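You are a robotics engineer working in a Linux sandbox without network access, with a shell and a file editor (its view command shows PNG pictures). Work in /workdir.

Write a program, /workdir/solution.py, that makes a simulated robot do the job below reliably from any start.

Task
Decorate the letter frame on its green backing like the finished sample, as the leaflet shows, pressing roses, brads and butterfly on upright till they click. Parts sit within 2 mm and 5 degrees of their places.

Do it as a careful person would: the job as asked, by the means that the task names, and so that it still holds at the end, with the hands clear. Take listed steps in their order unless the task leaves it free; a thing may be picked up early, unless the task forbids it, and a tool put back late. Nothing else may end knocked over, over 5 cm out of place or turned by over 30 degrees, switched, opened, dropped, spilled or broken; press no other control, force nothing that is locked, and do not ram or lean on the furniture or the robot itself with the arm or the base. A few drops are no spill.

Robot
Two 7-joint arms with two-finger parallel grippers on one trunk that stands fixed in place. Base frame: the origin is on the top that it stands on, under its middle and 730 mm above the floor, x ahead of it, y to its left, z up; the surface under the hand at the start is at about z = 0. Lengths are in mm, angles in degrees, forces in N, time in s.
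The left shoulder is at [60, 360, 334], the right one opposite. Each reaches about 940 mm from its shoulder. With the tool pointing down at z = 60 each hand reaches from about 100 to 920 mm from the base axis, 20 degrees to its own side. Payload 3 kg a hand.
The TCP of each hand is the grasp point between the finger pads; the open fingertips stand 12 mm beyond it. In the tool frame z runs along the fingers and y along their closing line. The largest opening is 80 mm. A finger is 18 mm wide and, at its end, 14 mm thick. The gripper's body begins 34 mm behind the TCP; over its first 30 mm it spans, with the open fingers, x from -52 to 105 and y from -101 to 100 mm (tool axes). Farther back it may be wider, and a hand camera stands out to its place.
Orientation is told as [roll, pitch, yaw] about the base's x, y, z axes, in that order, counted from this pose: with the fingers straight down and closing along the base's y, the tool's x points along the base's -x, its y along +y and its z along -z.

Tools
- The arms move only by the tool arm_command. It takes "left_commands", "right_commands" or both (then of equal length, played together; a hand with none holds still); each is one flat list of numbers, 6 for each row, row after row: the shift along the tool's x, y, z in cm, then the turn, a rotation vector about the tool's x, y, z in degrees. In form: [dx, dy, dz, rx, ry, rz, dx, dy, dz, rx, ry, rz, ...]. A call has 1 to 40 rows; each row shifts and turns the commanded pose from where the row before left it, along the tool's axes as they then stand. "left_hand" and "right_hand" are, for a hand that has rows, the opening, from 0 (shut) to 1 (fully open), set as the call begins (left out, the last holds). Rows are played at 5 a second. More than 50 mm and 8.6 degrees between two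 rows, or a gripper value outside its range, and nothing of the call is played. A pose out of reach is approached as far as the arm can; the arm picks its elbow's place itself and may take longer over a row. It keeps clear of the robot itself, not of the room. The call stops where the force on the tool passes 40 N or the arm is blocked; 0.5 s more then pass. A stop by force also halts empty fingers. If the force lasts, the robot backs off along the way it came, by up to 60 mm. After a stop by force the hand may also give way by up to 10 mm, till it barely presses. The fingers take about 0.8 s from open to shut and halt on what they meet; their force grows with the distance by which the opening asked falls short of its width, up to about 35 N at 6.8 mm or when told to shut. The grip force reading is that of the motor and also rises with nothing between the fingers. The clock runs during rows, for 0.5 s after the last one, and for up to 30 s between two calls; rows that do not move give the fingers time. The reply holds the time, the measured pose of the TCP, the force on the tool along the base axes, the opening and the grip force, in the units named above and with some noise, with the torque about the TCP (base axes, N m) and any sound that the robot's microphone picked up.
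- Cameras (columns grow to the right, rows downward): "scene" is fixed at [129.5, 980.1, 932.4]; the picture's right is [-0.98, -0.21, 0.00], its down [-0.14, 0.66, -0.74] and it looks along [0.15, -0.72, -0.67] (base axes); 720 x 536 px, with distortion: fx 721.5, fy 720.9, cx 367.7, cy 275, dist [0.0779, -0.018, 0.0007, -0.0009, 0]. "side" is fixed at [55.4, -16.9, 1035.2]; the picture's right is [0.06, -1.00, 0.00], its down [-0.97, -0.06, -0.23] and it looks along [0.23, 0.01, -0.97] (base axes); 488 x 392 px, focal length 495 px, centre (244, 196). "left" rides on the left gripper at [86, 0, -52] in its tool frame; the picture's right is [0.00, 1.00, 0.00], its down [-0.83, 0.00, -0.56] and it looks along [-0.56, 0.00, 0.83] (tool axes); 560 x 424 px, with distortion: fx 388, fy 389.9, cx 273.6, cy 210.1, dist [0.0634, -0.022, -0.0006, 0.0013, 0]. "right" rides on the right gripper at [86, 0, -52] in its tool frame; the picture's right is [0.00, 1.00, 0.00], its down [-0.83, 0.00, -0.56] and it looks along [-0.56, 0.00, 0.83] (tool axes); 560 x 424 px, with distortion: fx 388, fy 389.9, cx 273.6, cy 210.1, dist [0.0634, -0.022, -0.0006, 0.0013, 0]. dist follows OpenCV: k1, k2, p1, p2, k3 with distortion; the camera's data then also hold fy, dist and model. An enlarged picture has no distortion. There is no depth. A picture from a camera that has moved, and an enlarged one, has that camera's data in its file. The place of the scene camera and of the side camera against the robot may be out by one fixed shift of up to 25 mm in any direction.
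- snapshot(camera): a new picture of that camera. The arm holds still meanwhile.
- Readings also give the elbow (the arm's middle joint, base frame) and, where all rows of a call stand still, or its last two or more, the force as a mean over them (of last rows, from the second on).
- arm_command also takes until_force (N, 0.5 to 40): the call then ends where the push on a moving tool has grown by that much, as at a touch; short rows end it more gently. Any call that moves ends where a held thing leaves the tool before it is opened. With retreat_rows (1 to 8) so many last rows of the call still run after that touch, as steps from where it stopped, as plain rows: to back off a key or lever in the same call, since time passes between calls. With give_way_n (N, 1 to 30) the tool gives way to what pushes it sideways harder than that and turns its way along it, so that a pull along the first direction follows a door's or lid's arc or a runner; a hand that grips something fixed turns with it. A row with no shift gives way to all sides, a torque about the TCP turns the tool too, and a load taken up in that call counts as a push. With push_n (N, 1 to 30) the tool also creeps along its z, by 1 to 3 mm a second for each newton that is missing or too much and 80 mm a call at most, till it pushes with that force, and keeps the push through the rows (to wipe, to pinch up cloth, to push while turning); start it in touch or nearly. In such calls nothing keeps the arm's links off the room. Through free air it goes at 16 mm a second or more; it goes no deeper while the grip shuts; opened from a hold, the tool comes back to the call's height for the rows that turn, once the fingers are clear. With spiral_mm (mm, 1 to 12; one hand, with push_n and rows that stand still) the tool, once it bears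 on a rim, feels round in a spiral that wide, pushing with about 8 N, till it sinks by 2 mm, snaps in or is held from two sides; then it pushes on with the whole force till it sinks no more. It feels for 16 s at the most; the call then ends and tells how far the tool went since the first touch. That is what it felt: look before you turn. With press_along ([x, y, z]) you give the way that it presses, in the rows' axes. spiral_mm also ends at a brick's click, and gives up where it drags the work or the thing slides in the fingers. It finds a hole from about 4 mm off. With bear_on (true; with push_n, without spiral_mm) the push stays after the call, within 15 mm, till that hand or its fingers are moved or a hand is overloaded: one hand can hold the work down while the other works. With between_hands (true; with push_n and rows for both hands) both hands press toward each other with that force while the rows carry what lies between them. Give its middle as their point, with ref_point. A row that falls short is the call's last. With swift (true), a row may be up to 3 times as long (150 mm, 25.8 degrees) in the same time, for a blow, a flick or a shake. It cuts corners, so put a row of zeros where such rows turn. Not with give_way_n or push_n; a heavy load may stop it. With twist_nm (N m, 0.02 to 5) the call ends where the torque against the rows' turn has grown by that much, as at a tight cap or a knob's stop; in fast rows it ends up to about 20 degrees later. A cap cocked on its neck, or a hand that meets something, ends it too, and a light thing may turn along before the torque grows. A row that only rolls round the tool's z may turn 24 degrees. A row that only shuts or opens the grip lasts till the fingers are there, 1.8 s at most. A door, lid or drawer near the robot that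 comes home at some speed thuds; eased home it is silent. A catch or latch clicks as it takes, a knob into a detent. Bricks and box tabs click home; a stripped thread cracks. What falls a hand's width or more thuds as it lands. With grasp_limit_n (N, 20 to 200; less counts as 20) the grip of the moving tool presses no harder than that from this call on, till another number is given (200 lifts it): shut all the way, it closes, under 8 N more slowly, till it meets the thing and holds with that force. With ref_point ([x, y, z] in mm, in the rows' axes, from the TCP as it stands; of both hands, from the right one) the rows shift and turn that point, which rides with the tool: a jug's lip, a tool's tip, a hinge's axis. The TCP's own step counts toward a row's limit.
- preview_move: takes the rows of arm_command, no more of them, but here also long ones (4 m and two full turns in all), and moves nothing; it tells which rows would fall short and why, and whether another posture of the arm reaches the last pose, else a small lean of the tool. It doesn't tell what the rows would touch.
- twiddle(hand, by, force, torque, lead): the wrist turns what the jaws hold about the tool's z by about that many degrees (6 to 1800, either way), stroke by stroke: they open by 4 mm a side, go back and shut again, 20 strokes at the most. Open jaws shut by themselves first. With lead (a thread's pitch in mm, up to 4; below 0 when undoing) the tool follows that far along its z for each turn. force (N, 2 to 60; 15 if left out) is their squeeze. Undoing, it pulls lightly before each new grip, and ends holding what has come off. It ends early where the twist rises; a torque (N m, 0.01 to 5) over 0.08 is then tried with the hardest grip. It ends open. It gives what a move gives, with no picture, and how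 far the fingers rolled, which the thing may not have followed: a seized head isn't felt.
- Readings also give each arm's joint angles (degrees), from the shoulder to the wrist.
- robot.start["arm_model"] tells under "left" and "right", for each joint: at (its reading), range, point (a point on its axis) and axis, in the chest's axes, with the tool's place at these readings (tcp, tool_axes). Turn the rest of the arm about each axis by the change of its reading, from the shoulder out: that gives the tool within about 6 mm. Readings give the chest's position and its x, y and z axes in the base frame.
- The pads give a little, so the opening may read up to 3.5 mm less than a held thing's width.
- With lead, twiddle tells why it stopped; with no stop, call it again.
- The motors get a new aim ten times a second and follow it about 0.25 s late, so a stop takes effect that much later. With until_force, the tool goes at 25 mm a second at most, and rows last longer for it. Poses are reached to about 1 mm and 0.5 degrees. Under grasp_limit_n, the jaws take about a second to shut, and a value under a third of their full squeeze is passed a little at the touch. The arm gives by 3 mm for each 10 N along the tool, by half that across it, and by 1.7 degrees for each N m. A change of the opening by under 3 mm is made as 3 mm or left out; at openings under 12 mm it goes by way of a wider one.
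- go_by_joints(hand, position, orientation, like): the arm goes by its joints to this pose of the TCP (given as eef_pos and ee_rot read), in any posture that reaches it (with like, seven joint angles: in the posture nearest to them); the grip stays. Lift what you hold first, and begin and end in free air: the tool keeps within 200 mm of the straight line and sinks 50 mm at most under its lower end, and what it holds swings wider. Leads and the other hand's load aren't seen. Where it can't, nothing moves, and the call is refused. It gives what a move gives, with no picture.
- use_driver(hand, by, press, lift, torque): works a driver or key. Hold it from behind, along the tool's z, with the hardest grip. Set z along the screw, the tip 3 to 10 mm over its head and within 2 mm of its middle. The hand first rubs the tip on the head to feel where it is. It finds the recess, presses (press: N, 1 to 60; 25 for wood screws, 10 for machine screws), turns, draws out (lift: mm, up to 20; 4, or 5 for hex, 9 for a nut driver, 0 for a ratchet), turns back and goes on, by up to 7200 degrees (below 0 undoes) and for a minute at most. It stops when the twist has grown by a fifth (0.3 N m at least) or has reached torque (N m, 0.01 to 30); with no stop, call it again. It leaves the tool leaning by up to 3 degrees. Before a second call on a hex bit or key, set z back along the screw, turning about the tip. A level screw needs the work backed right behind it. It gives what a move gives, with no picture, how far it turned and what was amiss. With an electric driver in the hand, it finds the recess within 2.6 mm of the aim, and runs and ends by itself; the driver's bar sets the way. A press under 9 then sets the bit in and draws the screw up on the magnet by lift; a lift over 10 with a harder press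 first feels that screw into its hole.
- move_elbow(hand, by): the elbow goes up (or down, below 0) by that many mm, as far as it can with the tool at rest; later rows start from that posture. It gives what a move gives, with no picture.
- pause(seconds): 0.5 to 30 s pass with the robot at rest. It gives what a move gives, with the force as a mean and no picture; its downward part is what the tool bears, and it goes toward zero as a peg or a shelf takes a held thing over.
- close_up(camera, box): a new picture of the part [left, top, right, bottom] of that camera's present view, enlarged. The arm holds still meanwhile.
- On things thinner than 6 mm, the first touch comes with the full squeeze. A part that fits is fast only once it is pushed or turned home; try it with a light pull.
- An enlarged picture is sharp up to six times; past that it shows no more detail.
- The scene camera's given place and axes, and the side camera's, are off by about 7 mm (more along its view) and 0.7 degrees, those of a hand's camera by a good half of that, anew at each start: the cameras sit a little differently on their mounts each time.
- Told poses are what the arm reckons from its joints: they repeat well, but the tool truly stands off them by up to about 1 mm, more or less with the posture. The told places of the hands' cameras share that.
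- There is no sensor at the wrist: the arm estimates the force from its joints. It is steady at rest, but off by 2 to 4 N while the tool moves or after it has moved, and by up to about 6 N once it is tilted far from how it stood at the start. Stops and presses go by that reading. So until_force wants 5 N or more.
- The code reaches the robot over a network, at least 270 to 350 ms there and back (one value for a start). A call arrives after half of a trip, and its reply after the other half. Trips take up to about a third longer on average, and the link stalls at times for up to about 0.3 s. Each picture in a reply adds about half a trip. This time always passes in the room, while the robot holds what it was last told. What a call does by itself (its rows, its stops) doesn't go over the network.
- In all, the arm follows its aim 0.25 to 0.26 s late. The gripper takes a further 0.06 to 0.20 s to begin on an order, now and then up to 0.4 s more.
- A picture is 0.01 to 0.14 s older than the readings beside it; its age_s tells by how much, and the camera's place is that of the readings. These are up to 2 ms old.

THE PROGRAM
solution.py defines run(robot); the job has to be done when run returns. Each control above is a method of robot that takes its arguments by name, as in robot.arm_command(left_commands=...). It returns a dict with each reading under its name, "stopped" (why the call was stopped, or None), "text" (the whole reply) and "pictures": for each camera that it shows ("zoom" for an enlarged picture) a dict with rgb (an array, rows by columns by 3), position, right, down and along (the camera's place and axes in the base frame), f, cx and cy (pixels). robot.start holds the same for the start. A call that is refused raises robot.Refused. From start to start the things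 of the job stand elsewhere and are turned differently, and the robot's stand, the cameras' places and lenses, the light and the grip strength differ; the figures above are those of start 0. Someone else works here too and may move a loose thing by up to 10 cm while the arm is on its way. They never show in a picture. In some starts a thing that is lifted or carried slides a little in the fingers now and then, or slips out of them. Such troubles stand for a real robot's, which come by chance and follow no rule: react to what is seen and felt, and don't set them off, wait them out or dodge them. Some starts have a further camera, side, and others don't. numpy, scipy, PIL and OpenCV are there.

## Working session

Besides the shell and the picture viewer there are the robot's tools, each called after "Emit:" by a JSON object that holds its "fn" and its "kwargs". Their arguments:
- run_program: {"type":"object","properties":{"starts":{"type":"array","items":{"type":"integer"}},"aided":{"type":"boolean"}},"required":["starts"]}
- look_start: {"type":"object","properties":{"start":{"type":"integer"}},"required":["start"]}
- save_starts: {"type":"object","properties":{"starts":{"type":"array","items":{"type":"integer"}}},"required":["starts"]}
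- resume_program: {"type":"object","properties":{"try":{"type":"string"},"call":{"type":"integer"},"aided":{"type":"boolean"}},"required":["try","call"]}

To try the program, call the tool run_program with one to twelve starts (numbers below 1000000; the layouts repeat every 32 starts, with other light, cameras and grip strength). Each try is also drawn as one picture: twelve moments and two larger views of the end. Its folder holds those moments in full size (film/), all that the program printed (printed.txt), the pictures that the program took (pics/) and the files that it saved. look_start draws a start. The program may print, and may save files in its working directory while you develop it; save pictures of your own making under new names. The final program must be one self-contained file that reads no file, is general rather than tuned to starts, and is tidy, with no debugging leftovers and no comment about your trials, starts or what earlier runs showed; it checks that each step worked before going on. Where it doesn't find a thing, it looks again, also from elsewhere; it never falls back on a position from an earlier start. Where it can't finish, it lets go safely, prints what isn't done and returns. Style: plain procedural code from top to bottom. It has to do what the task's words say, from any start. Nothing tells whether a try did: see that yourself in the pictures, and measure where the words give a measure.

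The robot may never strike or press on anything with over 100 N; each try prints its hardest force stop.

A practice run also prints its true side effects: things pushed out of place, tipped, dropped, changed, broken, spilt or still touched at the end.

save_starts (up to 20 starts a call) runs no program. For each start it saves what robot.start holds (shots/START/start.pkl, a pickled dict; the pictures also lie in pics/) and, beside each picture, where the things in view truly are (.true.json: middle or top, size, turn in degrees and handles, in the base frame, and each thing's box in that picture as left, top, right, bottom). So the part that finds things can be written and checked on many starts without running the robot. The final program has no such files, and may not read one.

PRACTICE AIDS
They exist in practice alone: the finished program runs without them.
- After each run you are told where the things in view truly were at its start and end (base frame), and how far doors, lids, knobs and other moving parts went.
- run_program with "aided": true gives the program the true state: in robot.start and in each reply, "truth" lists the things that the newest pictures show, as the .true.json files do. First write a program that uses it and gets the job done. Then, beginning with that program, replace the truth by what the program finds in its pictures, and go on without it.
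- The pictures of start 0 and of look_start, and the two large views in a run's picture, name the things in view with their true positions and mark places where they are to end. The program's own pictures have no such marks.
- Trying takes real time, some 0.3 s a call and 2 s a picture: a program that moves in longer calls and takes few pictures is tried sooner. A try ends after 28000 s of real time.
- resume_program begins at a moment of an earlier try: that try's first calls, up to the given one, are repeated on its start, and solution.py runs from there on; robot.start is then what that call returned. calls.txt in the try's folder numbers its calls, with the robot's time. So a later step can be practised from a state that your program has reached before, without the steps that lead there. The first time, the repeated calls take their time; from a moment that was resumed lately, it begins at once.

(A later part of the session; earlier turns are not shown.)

```bash
cd /workdir; wc -l src/*; ls runs | tail -20
```

```text
   12 src/00_head.py
  183 src/10_arm.py
  178 src/20_motion.py
   92 src/30_pictures.py
  125 src/35_edges.py
   59 src/40_tables.py
   92 src/42_shapes.py
   73 src/44_kinds.py
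   74 src/45_fitting.py
  149 src/50_spotting.py
  241 src/55_search.py
  172 src/60_planning.py
  174 src/70_handling.py
  104 src/80_seating.py
  136 src/90_run.py
 1864 total
014_start42
015_start11
016_start38
016_start42
016_start64
016_start69
017_start101
017_start70
017_start74
017_start96
019_start70
019_start96
020_start101
020_start70
020_start71
020_start74
020_start77
020_start81
020_start82
020_start96
```

```bash
cd /workdir; cat src/00_head.py src/70_handling.py src/80_seating.py
```

```text
"""Decorates the letter frame: finds the parts with the hand cameras and sets them on their pegs in the leaflet's order."""
import re
from types import SimpleNamespace

import cv2
import numpy as np
from numpy.linalg import norm
from scipy.interpolate import CubicSpline
from scipy.optimize import least_squares
from scipy.spatial.transform import Rotation


# ---------------------------------------------------------------- picking up and laying down

TOUCH = 8.0
FIRM_HOLD = [3, 3, 6, 1.5, 1.5, 1.5]
SOFT_HOLD = [3, 3, 6, 1.5, 1.5, 10]
LOOSE_HOLD = [0.7, 0.7, 0.7, 0.05, 0.05, 0.01]


def look_at(job, hand, part):
    """An enlarged picture of a part, in which the others count as hidden unless they lie lower on the work."""
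    others = [other for other in job.loose if other is not part] + [
        other for other in seated_parts(job)[1:] if other is not part and other.p[2] > part.p[2] - 4]
    return without(photograph(job, hand, middle_of(part), 2.4 * SHAPES[part.kind].radius + 30), others, 1.0)


def recognise(job, part, view):
    """Finds a part anew near its known place, in a picture from above."""
    point = grounded(job, middle_of(part))
    seen = spot_frame(view) if part.kind == "frame" else identify(view, [part.kind], point, 8)
    unmoved = guess_near(view, part.kind, part.p, part.R)
    if unmoved.share > 0.5 and unmoved.merit > (seen.merit if seen else 13):
        seen = unmoved
    if part.kind != "frame" and (not seen or seen.share < 0.6 or seen.off > 0.18):
        seen = max([guess for guess in (seen, identify(view, SMALL_KINDS, point, 8)) if guess], key=merit_of, default=None)
    if not seen or seen.kind != part.kind:
        lose(job, part, part.p)
        if seen:
            note_part(job, seen)
        raise Setback(f"the {part.kind} is not where it was seen")
    part.p, part.R = seen.p, seen.R


def settle(job, views, part):
    """Takes a part to lie flat where it nearly does so, unless it may be bridging the mat's edge."""
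    shape = SHAPES[part.kind]
    points = shape.cloud @ part.R.T + part.p
    levels = np.r_[level_at(job, points, 2), level_at(job, points, -2)]
    even = np.ptp(levels) == 0
    if levels.max() < 10 and tilt_of(part.R) < (13 if KINDS[part.kind].waist else 6 * even):
        R = levelled(part.R)
        p = resting(shape, R, np.r_[middle_of(part)[:2], levels[0]]) if even else middle_of(part) - R @ shape.middle
        part.p, part.R, _ = refine(views, shape, p, R, [0, 0, 1.2 if even else 0.1, 50, 50, 0], FINE_STEPS)


def rise(job, hand):
    """Takes a hand that is low down back up to where it can swing freely."""
    p, R = pose(job, hand)
    legs = []
    if p[2] < 62:
        p = p + 25 * (UP if job.held else way_out(R))
        legs.append((p, R, 60))
    if p[2] < 125:
        p = p + way_out(R) * (145 - p[2]) / way_out(R)[2] - 15 * R[:, 0]
        slide(job, hand, legs + [(p, R, 150)], 1)
        if pose(job, hand)[0][2] < 90:
            reach_by_joints(job, hand, p, R, joints_now(job, hand))


def approach(job, part, seat):
    """Brings a hand over a part, measures how it lies, and gives the plan for gripping it."""
    plan = best_plan(job, part, seat)
    for _ in range(4):
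        hand, job.trying = plan.hand, plan
        go_to(job, hand, station(plan.p, plan.R), plan.R, plan.posture)
        views = [look_at(job, hand, part)]
        recognise(job, part, views[0])
        plan = best_plan(job, part, seat, plan)
        if alike(job.trying, plan.hand, plan, 25):
            move(job, hand, plan.p + HOVER * way_out(plan.R), plan.R, opening=plan.width + 9)
            views.append(look_at(job, hand, part))
            measure(views, part)
            if min(appraise(view, part.kind, part.p, part.R).share for view in views) < 0.3:
                lose(job, part, part.p)
                raise Setback(f"the {part.kind} does not show as it should")
            settle(job, views, part)
            plan, job.trying = best_plan(job, part, seat, plan), plan
            if alike(job.trying, plan.hand, plan, 25):
                return plan
            rise(job, hand)
    raise Setback(f"there is no settled way to grip the {part.kind}")


def follow_hand(job):
    """Keeps the pose of the held part up to date."""
    p, R = pose(job, job.hand)
    job.held.p, job.held.R = p + R @ job.held.hold[0], R @ job.held.hold[1]


def load_balls(part):
    """Balls, in the tool's axes, that cover a held part."""
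    shape = SHAPES[part.kind]
    cells = np.unique(np.rint(np.r_[shape.cloud, shape.top[:, :3]][:, :2] / 24), axis=0) * 24
    centres = np.c_[cells, np.full(len(cells), shape.middle[2])] @ part.hold[1].T + part.hold[0]
    return np.c_[np.full(len(cells), 7), centres, np.full(len(cells), 16)]


def firm_hold(part):
    return SOFT_HOLD if KINDS[part.kind].soft else FIRM_HOLD


def sense_hold(job, firmness, share_before=0.0):
    """Looks at the part in the fingers and learns how it sits there; gives how far it has shifted and tipped.

    If it has moved or shows worse than before, it is looked for as having slid down or swung between the pads.
    """
    part, shape = job.held, SHAPES[job.held.kind]
    follow_hand(job)
    view = photograph(job, job.hand, middle_of(part), 2.2 * shape.radius + 20)
    tcp, axes = view.tool

    def fit(firmness, drop=0, pitch=0):
        swung = twist(pitch * axes[:, 1])
        p, R, share = refine([view], shape, tcp + swung @ (part.p - tcp) - drop * UP, swung @ part.R, firmness)
        return SimpleNamespace(p=p, R=R, share=share, shift=norm(p + R @ shape.middle - middle_of(part)))

    best = fit(firmness)
    if best.share < max(share_before - 0.12, 0.4) or share_before and best.shift > 1:
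        best = max([best] + [fit(LOOSE_HOLD, drop, pitch) for drop in (0, 3, 6) for pitch in (0, -14, 14)], key=lambda fit: fit.share)
    tipped = tilt_of(part.R.T @ best.R)
    if best.share > 0.3:
        part.p, part.R = best.p, best.R
    part.hold, part.share = held_as(part, tcp, axes), best.share
    return best.shift, tipped


def pick_up(job, part, plan):
    """Grips a part as planned, learns how it sits in the fingers, and lifts it."""
    hand, spec, job.trying = plan.hand, KINDS[part.kind], plan
    legs = [(plan.p + HOVER * way_out(plan.R), plan.R, 25), (plan.p + 6 * way_out(plan.R), plan.R, 25), (plan.p, plan.R, 15)]
    touched = slide(job, hand, legs, opening=plan.width + 9, until_force=TOUCH)
    if norm(pose(job, hand)[0] - plan.p) > 3:
        raise Setback(f"the fingers did not get down to the {part.kind}")
    if touched:
        slide(job, hand, [(pose(job, hand)[0] + 0.8 * UP, plan.R, 25)])
    play(job, hand, [STILL] * 7, plan.width - spec.squeeze, grasp_limit_n=spec.force)
    part.grip = opening_now(job, hand)
    part.width = plan.width if spec.soft else part.grip + 1.3
    if part.width < 7.5 or job.now[hand + "_finger_force"] < 1 or plan.square and abs(part.width - plan.width) > 4.5:
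        raise Setback(f"the fingers did not close on the {part.kind} as they should")
    p, R = pose(job, hand)
    part.p = part.p + R[:, 1] * ((p - plan.p) @ R[:, 1])
    job.held, part.hold = part, held_as(part, p, R)
    sense_hold(job, firm_hold(part) if plan.square else LOOSE_HOLD)
    job.load[hand], job.trying = load_balls(part), None
    rise(job, hand)


def release(job):
    """Opens the fingers a little and draws them away from the part."""
    hand, part = job.hand, job.held
    follow_hand(job)
    job.held, job.load[hand] = None, NO_LOAD
    play(job, hand, [STILL] * 3, max(part.width + 5, opening_now(job, hand) + 5))
    draw_back(job, hand)


def draw_back(job, hand):
    """Draws the fingers straight out from a part, up to about the height of hovering."""
    p, R = pose(job, hand)
    slide(job, hand, [(p + 24 * way_out(R), R, 40), (p + (HOVER + 5) * way_out(R), R, 130)], 1)
    job.aim[hand] = pose(job, hand)


def lay_down(job):
    """Lays the held part on a free spot of the mat, as upright as the grip allows."""
    hand, part = job.hand, job.held
    play(job, hand, [STILL])
    sense_hold(job, LOOSE_HOLD, part.share)
    p, R, posture = free_spot(job, hand, part, part.hold, part.width)
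    go_to(job, hand, station(p, R), R, posture)
    move(job, hand, p + HOVER * UP, R)
    slide(job, hand, [(p + 10 * UP, R, 25), (p, R, 12)], until_force=TOUCH)
    release(job)
    rise(job, hand)
# ---------------------------------------------------------------- setting parts on their pegs

PRESS_FORCE = 30.0
FEELING = np.r_[[(0, 0)], circle(1.4, count=6)[[0, 3, 1, 4, 2, 5]], circle(2.6, count=6) @ turn(2, 30)[:2, :2]]


def look_past_load(job):
    follow_hand(job)
    return without(photograph(job, job.hand), [job.held], 3.0)


def misplacement(job, seat, part):
    """How far a part is from its seat: sideways, in height at its worst point, and in turn."""
    p, R = seat_pose(job, seat)
    cloud = SHAPES[part.kind].cloud
    heights = (cloud @ part.R.T + part.p - p)[:, 2] - cloud[:, 2]
    return norm((middle_of(part) - p)[:2]), abs(heights).max(), abs(wrap(heading(R.T @ part.R[:, 0]), KINDS[part.kind].period))


def in_place(job, seat, part):
    aside, height, turned = misplacement(job, seat, part)
    return aside < 2.2 and height < 3.2 and turned < 3.8


def lower_onto_pegs(job, seat, p, R):
    """Lowers the held part onto its pegs; while it stands on top of them, lifts it and tries a little to the side."""
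    hand, clicks = job.hand, KINDS[seat.kind].press
    depth = -0.3 if seat.kind == "letter" else 0.8
    for offset in FEELING:
        goal = p + np.r_[offset, 0]
        legs = [(goal + (seat.rise + 3.5) * UP, R, 25), (goal - depth * UP, R, 10)]
        if offset.any():
            slide(job, hand, [(job.aim[hand][0] + 3 * UP, R, 15), legs.pop(0)])
        touched = slide(job, hand, legs, until_force=TOUCH)
        if not touched or pose(job, hand)[0][2] - p[2] < (3.2 if clicks else 2.6):
            return
    raise Setback(f"the {seat.kind} does not find its pegs")


def press_home(job, hand):
    """Presses straight down, a little harder each time, till there is a click; then eases off without pulling."""
    lowest = pose(job, hand)[0][2] - 13
    while not job.clicked:
        (p, R), missing = job.aim[hand], PRESS_FORCE - job.now[hand + "_wrist_force"][2]
        if missing < 1 or p[2] < lowest or slide(job, hand, [(p - np.clip(0.3 * missing, 1, 3) * UP, R, 8)], 2):
            break
    p, R = job.aim[hand]
    slide(job, hand, [(p + max(pose(job, hand)[0][2] - 1.3 - p[2], 0) * UP, R, 20)], 1)


def inspect(job, seat, part):
    """Measures a part that was just let go, from close by and from above, first of all as sitting on its seat."""
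    views = [look_at(job, job.hand, part)]
    rise(job, job.hand)
    views.append(look_at(job, job.hand, part))
    p, R, _ = refine(views, SHAPES[part.kind], seat_pose(job, seat)[0], levelled(part.R), [0.3, 0.3, 0.5, 0.3, 0.3, 0.02], FINE_STEPS)
    seated = np.mean([appraise(view, part.kind, p, R).share for view in views])
    part.share = measure(views, part)
    if seated > part.share - 0.05:
        part.p, part.R, part.share = p, R, seated


def mount(job, seat, turns):
    """Carries the held part to its seat, sets it on its pegs and looks how it sits."""
    hand, part = job.hand, job.held

    def goal():
        p, R = seat_pose(job, seat)
        return tool_for(part.hold, p, R @ turns)

    p, R = goal()
    posture = reach_cost(job, hand, p, R, part.width, joints_now(job, hand))[1]
    if posture is None:
        raise Setback(f"the seat of the {part.kind} is out of reach with this grip")
    go_to(job, hand, station(p, R), R, posture)
    views = [look_past_load(job)]
    locate_work(job, views, 3)
    p, R = goal()
    move(job, hand, p + HOVER * UP, R)
    views.append(look_past_load(job))
    if not locate_work(job, views, 1.5) and part.kind != "frame":
        job.work_in_doubt = True
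        raise Setback("the frame does not show where it should be")
    share = part.share
    shift, tipped = sense_hold(job, firm_hold(part), share)
    if shift > 3.5 or tipped > 7 or part.share < max(share - 0.25, 0.3):
        raise Setback(f"the {part.kind} has slid in the fingers")
    lower_onto_pegs(job, seat, *goal())
    if KINDS[part.kind].press == "held":
        press_home(job, hand)
    release(job)
    inspect(job, seat, part)


def press_from_above(job, seat, part):
    """Presses a part that sits on its peg with the shut fingertips, and looks how it then sits."""
    hand, R = job.hand, tool_axes(heading(-pose(job, job.hand)[1][:, 0]))
    p = np.r_[middle_of(part)[:2], seat_pose(job, seat)[0][2] + SHAPES[part.kind].cloud[:, 2].max() + FINGERTIP]
    move(job, hand, p + 25 * UP, R, opening=0)
    slide(job, hand, [(p + 6 * UP, R, 25), (p - 3 * UP, R, 8)], until_force=TOUCH)
    press_home(job, hand)
    draw_back(job, hand)
    play(job, hand, [STILL] * 3, 50)
    inspect(job, seat, part)
```

```bash
cd /workdir; cat src/90_run.py src/44_kinds.py src/42_shapes.py
```

```text
# ---------------------------------------------------------------- the job

def new_job(robot):
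    """All that the program knows and learns."""
    pictures = robot.start["pictures"]
    job = SimpleNamespace(
        robot=robot, now=robot.start, random=np.random.default_rng(0), hand="left", held=None, trying=None,
        fixed_cameras=[pictures[name]["position"] for name in ("scene", "side") if name in pictures],
        backing=SimpleNamespace(kind="backing", p=np.array([350.0, 110, 14]), R=turn(2, -90)),
        seats=[SimpleNamespace(kind=kind, base=base, place=np.array(place, float), rise=rise, part=None, detours=0, flaw=None)
               for kind, base, place, rise in DESIGN],
        loose=[], failures=[], calibrated=[], lost_at=None, clicked=False, work_in_doubt=False,
        load={hand: NO_LOAD for hand in HANDS}, fix={hand: np.zeros(6) for hand in HANDS},
        cast={hand: np.zeros(2) for hand in HANDS}, bias={hand: np.zeros(3) for hand in HANDS})
    job.aim = {hand: pose(job, hand) for hand in HANDS}
    return job


def attempt(step, *arguments, tries=2):
    """Runs a step until it comes off, a few times at most; tells whether it did."""
    for _ in range(tries):
        try:
            step(*arguments)
            return True
        except Setback as trouble:
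            print(f"Setback: {trouble}")
    return False


def free_hand(job):
    """Gets the working hand clear, and lays down what it still holds."""
    if not job.held and opening_now(job, job.hand) < 70:
        play(job, job.hand, [STILL] * 3, opening_now(job, job.hand) + 8)
    rise(job, job.hand)
    if job.held:
        lay_down(job)


def set_down_here(job):
    """Lowers the held part straight down till it touches, and lets go."""
    p, R = pose(job, job.hand)
    slide(job, job.hand, [(p - min(p[2] - 12, 190) * UP, R, 25)], until_force=TOUCH)
    release(job)
    rise(job, job.hand)


def recover(job):
    """After a setback: remembers the grip that failed, frees the hand, and finds the work again if need be."""
    if job.trying:
        job.failures.append(job.trying)
        job.trying = None
    if not attempt(free_hand, job, tries=3) and job.held:
        attempt(set_down_here, job, tries=1)
    if job.work_in_doubt:
        job.work_in_doubt = not attempt(find_work, job)


def advance(job, seat, part):
    """Takes a loose part to its seat, or to a free spot where it will lie better; tells whether it now sits."""
    clicks = KINDS[seat.kind].press
    plan = approach(job, part, seat)
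    if not in_place(job, seat, part) and not (job.clicked and misplacement(job, seat, part)[0] < 4):
        pick_up(job, part, plan)
        if plan.turns is None:
            seat.detours += 1
            lay_down(job)
            return False
        mount(job, seat, plan.turns)
    if clicks and not job.clicked and in_place(job, seat, part):
        press_from_above(job, seat, part)
    if not (clicks and job.clicked or part.share > 0.3 and in_place(job, seat, part)):
        raise Setback(f"the {part.kind} does not sit on its pegs")
    if clicks and not job.clicked:
        seat.flaw = "gave no click"
    elif misplacement(job, seat, part)[2] > 5:
        seat.flaw = "seems to sit turned"
    return True


def fill(job, seat):
    """Gets a part onto one seat, looking for it and trying anew as needed."""
    job.clicked = False
    for _ in range(12):
        part = loose_part(job, seat.kind)
        if not part:
            return
        try:
            if advance(job, seat, part):
                forget(job, part)
                part.p, part.R = seat_pose(job, seat)[0], levelled(part.R)
                seat.part, job.trying = part, None
                rise(job, job.hand)
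                return
        except Setback as trouble:
            print(f"Setback: {trouble}")
            recover(job)


def can_take_part(job, seat):
    """Whether all that lies under a seat is there."""
    collars = [other for other in job.seats if other.kind == "collar" and norm(other.place + 8 * UP - seat.place) < 1]
    return seat is job.seats[0] or all(other.part for other in job.seats[:1] + collars)


def check_unfastened(job):
    """Looks whether the swirls and the letter, which only rest on their pegs, are still in place."""
    hand = stand_to_see(job, job.calibrated, job.backing.p, NEARER)[0]
    locate_work(job, [photograph(job, hand)], 3)
    for seat in job.seats[1:4]:
        if seat.part:
            seen = guess_near(look_at(job, hand, seat.part), seat.kind, *seat_pose(job, seat))
            aside, _, turned = misplacement(job, seat, seen)
            if seen.share < 0.3 or aside > 3.5 or turned > 8:
                lose(job, seat.part, seen.p)
                seat.part = None


def run(robot):
    job = new_job(robot)
    if attempt(find_backing, job):
        for hand in HANDS:
            if attempt(calibrate_hand, job, hand):
                sweep(job, hand)
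    if job.calibrated:
        for seat in job.seats:
            if can_take_part(job, seat):
                fill(job, seat)
        if job.seats[0].part and attempt(check_unfastened, job):
            for seat in job.seats[1:4]:
                if not seat.part:
                    fill(job, seat)
    for hand in HANDS:
        attempt(park, job, hand)
    flaws = [f"the {seat.kind} at {seat.place[:2].tolist()} {seat.flaw if seat.part else 'is missing'}"
             for seat in job.seats if seat.flaw or not seat.part]
    print("Not done: " + "; ".join(flaws) if flaws else "All parts are in place.")
SHAPES = make_shapes()


def outline_grips(shape):
    """Further grips across a flat part, wherever two facing spots of its outline meet the pads."""
    found = []
    for angle in range(0, 180, 15):
        q = (shape.top[:, :3] @ turn(2, angle))[:, :2]
        options = []
        for offset in range(-24, 25, 3):
            pad, core = q[abs(q[:, 1] - offset) < 9], q[abs(q[:, 1] - offset) < 6]
            if len(core) > 8:
                a, b = pad[pad[:, 0].argmin()], pad[pad[:, 0].argmax()]
                slant = abs(a[1] - b[1]) / (b[0] - a[0] + 8) + (b[0] - a[0] - np.ptp(core[:, 0])) / 6
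                if b[0] - a[0] < 68 and slant < 0.5:
                    middle = turn(2, angle)[:2, :2] @ ((a[0] + b[0]) / 2, offset)
                    options.append((*middle, angle, b[0] - a[0], 6 + 12 * slant + abs(offset) / 6))
        found += sorted(options, key=lambda grip: grip[4])[:3]
    return found


def kind_of(name, tint, tips, grips, waist=None, tipped=(), period=360, press=None, force=25, squeeze=80):
    """What there is to know about a kind of part.

    tint: its colour; tips: the lowest level for the fingertips, the one that its seat needs, and the highest;
    grips: the middle, direction, width and drawback of each (those without one also suit the part's seat);
    waist: where a round part is held when it lies tipped over; tipped: the tilts at which it then rests;
    press: how it is pressed on, if it is to click; force and squeeze: how hard and how far the fingers may shut on it.
    """
    grips = [(*grip, 0) for grip in grips] + ([] if waist or name in ("frame", "collar") else outline_grips(SHAPES[name]))
    return SimpleNamespace(shape=SHAPES[name], tint=np.array(tint), tips=tips, grips=grips, waist=waist, tipped=tipped,
                           period=period, press=press, force=force, squeeze=squeeze, soft=squeeze < 6)


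def all_round(width):
    return [(0, 0, angle, width) for angle in range(0, 180, 15)]


def brad_kind(name, tint, width, waist, tipped, period=360):
    return kind_of(name, tint, (2.5, 4, 5.8), all_round(width), waist, tipped, period, "held", 40)


def rose_kind(name, tint, width, waist, tilt, press="held", squeeze=7.5):
    return kind_of(name, tint, (5, 6, 9), all_round(width), waist, (tilt, 180), 360, press, 25, squeeze)


KINDS = {
    "frame": kind_of("frame", (-0.05, 0.03), (1.6, 1.6, 3), [(-60, 4, 0, 44), (60, 4, 0, 44), (0, 81, 90, 42), (0, -77, 90, 50)]),
    "curled swirl": kind_of("curled swirl", (0.40, -0.28), (3, 3, 6), [(1.9, -16.2, 44, 12.3), (0, 12, 0, 28.5)]),
    "long swirl": kind_of("long swirl", (0.42, -0.30), (3, 3, 6), [(8.4, 0.1, 174, 12.6), (6.6, -8.1, 164, 13)]),
    "letter": kind_of("letter", (0.44, -0.42), (6, 9.5, 10.3), [(0, 4, 0, 45.6)]),
    "butterfly": kind_of("butterfly", (0.53, -0.56), (4.5, 7, 7.8), [(0, -1.1, 90, 26.5)], press="from above"),
    "collar": kind_of("collar", (-0.13, -0.43), (2, 2, 4),
                      [(*turn(2, a)[:2, 0] * 2.5, a + 1.4, 48.5) for a in range(0, 360, 72)], period=72, squeeze=5),
    "pearl": brad_kind("pearl", (0.10, -0.10), 14, 7, (98, 125, 150, 175), 1),
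    "brass brad": brad_kind("brass brad", (0.39, -0.64), 17.8, 5, (33, 90, 180)),
    "steel brad": brad_kind("steel brad", (0.12, -0.08), 17.8, 5, (33, 90, 180)),
    "teal rose": rose_kind("teal rose", (-0.32, -0.21), 23.6, 12, 62),
    "pink rose": rose_kind("pink rose", (0.52, 0.02), 32, 13, 45),
    "cream rose": rose_kind("cream rose", (0.11, -0.32), 36.4, 14, 38, "from above", 5.8)}

# The leaflet's order: each part, what it sits on, its place there, and how far its pegs stand up.
DESIGN = [
    ("frame", "backing", (0, 0, 0), 8),
    ("curled swirl", "frame", (-65, 70, 8), 5), ("long swirl", "frame", (65, -60, 8), 5), ("letter", "backing", (0, 0, 0), 5),
    ("butterfly", "frame", (0, 81, 8), 5), ("collar", "frame", (60, 40, 8), 13), ("collar", "frame", (-60, -26, 8), 13),
    ("pearl", "frame", (70, 78, 8), 5), ("pearl", "frame", (47, 89, 8), 5),
    ("brass brad", "frame", (-20, -75, 8), 5), ("steel brad", "frame", (4, -75, 8), 5), ("steel brad", "frame", (28, -75, 8), 5),
    ("teal rose", "frame", (-62, 21, 8), 5), ("teal rose", "frame", (63, -5, 8), 5), ("teal rose", "frame", (-55, -78, 8), 5),
    ("pink rose", "frame", (60, 40, 16), 5), ("cream rose", "frame", (-60, -26, 16), 5)]
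FRAME_PEGS = [(-74, 78, 13), (-59, 50, 13), (72.5, -45, 13), (63, -84, 13)] + [
    (u, v, z + rise) for kind, base, (u, v, z), rise in DESIGN if base == "frame" and "swirl" not in kind]
ORANGE_TINT = np.array([0.40, -0.635])
HOLE = ring(circle(2.55), 0, 0.8)


def spline(points, count):
    """Points on a smooth curve through the given ones."""
    run = np.r_[0, np.cumsum(norm(np.diff(np.array(points)[:, :2], axis=0), axis=1))]
    return CubicSpline(run, points, bc_type="natural")(np.linspace(0, run[-1], count))


def stroke(path):
    """The outline of a pen stroke with round ends, along rows of u, v and half its width."""
    path = spline(path, 36)
    index = np.r_[0:36, [35] * 5, 35:-1:-1, [0] * 5]
    angle = np.radians(heading(np.gradient(path[:, :2], axis=0).T)[index] + np.r_[[-90] * 36, -60:90:30, [90] * 36, 120:270:30])
    return path[index, :2] + path[index, 2:] * np.c_[np.cos(angle), np.sin(angle)]


def at_heights(outline, *heights):
    return [np.c_[outline, np.full(len(outline), float(z))] for z in heights]


def mirrored(half, factor=(-1, 1)):
    return np.r_[half, np.array(half)[::-1] * factor]


def turned_solid(profile, u=0.0, v=0.0):
    """Points on a round body with these pairs of radius and height."""
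    return np.concatenate([at_heights(circle(radius, u, v, 28), z)[0] for radius, z in profile])


def shape_of(lumps=(), sheets=(), top=(), under=()):
    """A part's form: convex lumps and flat sheets, with the lines that show from above and from below."""
    pieces = list(lumps) + list(sheets)
    ends = np.cumsum([len(piece) for piece in pieces])
    cloud = np.concatenate(pieces)
    return SimpleNamespace(
        cloud=cloud, pieces=[(slice(end - len(piece), end), i < len(lumps)) for i, (piece, end) in enumerate(zip(pieces, ends))],
        top=np.concatenate([np.zeros((0, 6)), *top]), under=np.concatenate([np.zeros((0, 6)), *under]),
        middle=np.array([0, 0, cloud[:, 2].max() / 2]), radius=norm(cloud[:, :2], axis=1).max())


def foot_lines(radius):
    return [ring(circle(radius), 0), HOLE]


def rose_shape(petals, stem):
    rims = [spline(np.reshape(petal, (-1, 3)), 12) for petal in petals]
    root = turned_solid([(stem - 2, 7.5)])[::4]
    heart = turned_solid([(stem - 2, 7.5), (4, np.max(rims, (0, 1))[2])])
    lumps = [np.r_[rim, root] for rim in rims] + [heart, turned_solid([(stem, 0), (stem, 7.5)])]
    return shape_of(lumps, top=[with_tangents(rim)[1:-1] for rim in rims], under=foot_lines(stem))


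def brad_shape(strokes):
    body = turned_solid([(8.9, 0), (8.9, 5), (8.9, 9.6), (8.2, 10.3), (6, 10.9)])
    lines = [ring(stroke(np.c_[path, [0.74] * len(path)]), 11.2, 0.7) for path in strokes]
    return shape_of([body], top=lines, under=foot_lines(8.9))


def swirl_shape(path, sockets):
    outline = stroke(path)
    return shape_of([turned_solid([(4.8, 0), (4.8, 6)], *socket) for socket in sockets],
                    at_heights(outline, 5.7, 8, 10), [ring(outline, 10)])


def make_shapes():
    """The forms of all kinds of parts; each has its origin on its underside, the backing on its top."""
    border = np.r_[rectangle(163.7, 203.7)[[0, 1, 2, 3, 0]], rectangle(76, 112, 0, 4)[[0, 1, 2, 3, 0]]]
    holes = [ring(circle(3.3, *peg), 8) for peg in FRAME_HOLES]
    letter, eye = mirrored(LETTER_HALF), mirrored(LETTER_EYE)[1:]
    wings = [spline(np.reshape(wing, (-1, 2)), 32) * (side, 1) for wing in WINGS for side in (1, -1)]
    body = np.concatenate(at_heights(stroke([(0, -8.8, 3.4), (0, 8.8, 3.4)])[::3], 8, 12.7))
    leaves = [mirrored(LEAF, (1, -1, 1)) @ turn(2, 72 * i).T for i in range(5)]
    dome = [(7, 0), (7, 4)] + [(7 * np.cos(a), 8.2 + 7.2 * np.sin(a)) for a in np.linspace(0, 1.5, 8)]
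    bow = np.radians(np.linspace(-3, 314, 12))
    return {
        "backing": shape_of([], at_heights(rectangle(179.7, 219.7), 0), [BACKING_LINES]),
        "frame": shape_of([], at_heights(border, 0, 8), [ring(border[:4], 8, 3), ring(border[5:9], 8, 2)] + holes),
        "curled swirl": swirl_shape(CURLED_PATH, [(-9, 8), (6, -20)]),
        "long swirl": swirl_shape(LONG_PATH, [(7.5, 15), (-2, -24)]),
        "letter": shape_of([turned_solid([(5, 0), (5, 6)], *foot) for foot in [(0, 36), (-19, -33), (19, -38)]],
                           at_heights(np.r_[letter, letter[:1], eye, eye[:1]], 6.2, 10, 13.5),
                           [ring(letter, 13.5, 2), ring(eye, 13.5, 2)]),
        "butterfly": shape_of([np.concatenate(at_heights(wing, 5, 11.2)) for wing in wings] + [body, turned_solid([(8.2, 0), (8.2, 6)])],
                              top=[ring(0.94 * wing + 0.06 * wing.mean(0), 11.3) for wing in wings], under=foot_lines(8.2)),
        "collar": shape_of(leaves + [turned_solid([(8, 0), (8.9, 8)])], top=[ring(circle(8.9), 8), ring(circle(2.55), 8, 0.8)]),
        "pearl": shape_of([turned_solid(dome)], under=foot_lines(7)),
        "brass brad": brad_shape([[(-2.9, 4.5), (-2.9, -4.6)], circle(2.8, 0, -1.75, 12)[np.r_[7:12, 0:6]]]),
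        "steel brad": brad_shape([[(-3.1, 0), (3.1, 0)], np.c_[3.1 * np.cos(bow), 3.6 * np.sin(bow)]]),
        "teal rose": rose_shape(TEAL_PETALS, 7.3),
        "pink rose": rose_shape(PINK_PETALS, 7.3),
        "cream rose": rose_shape(CREAM_PETALS, 7.3)}
```

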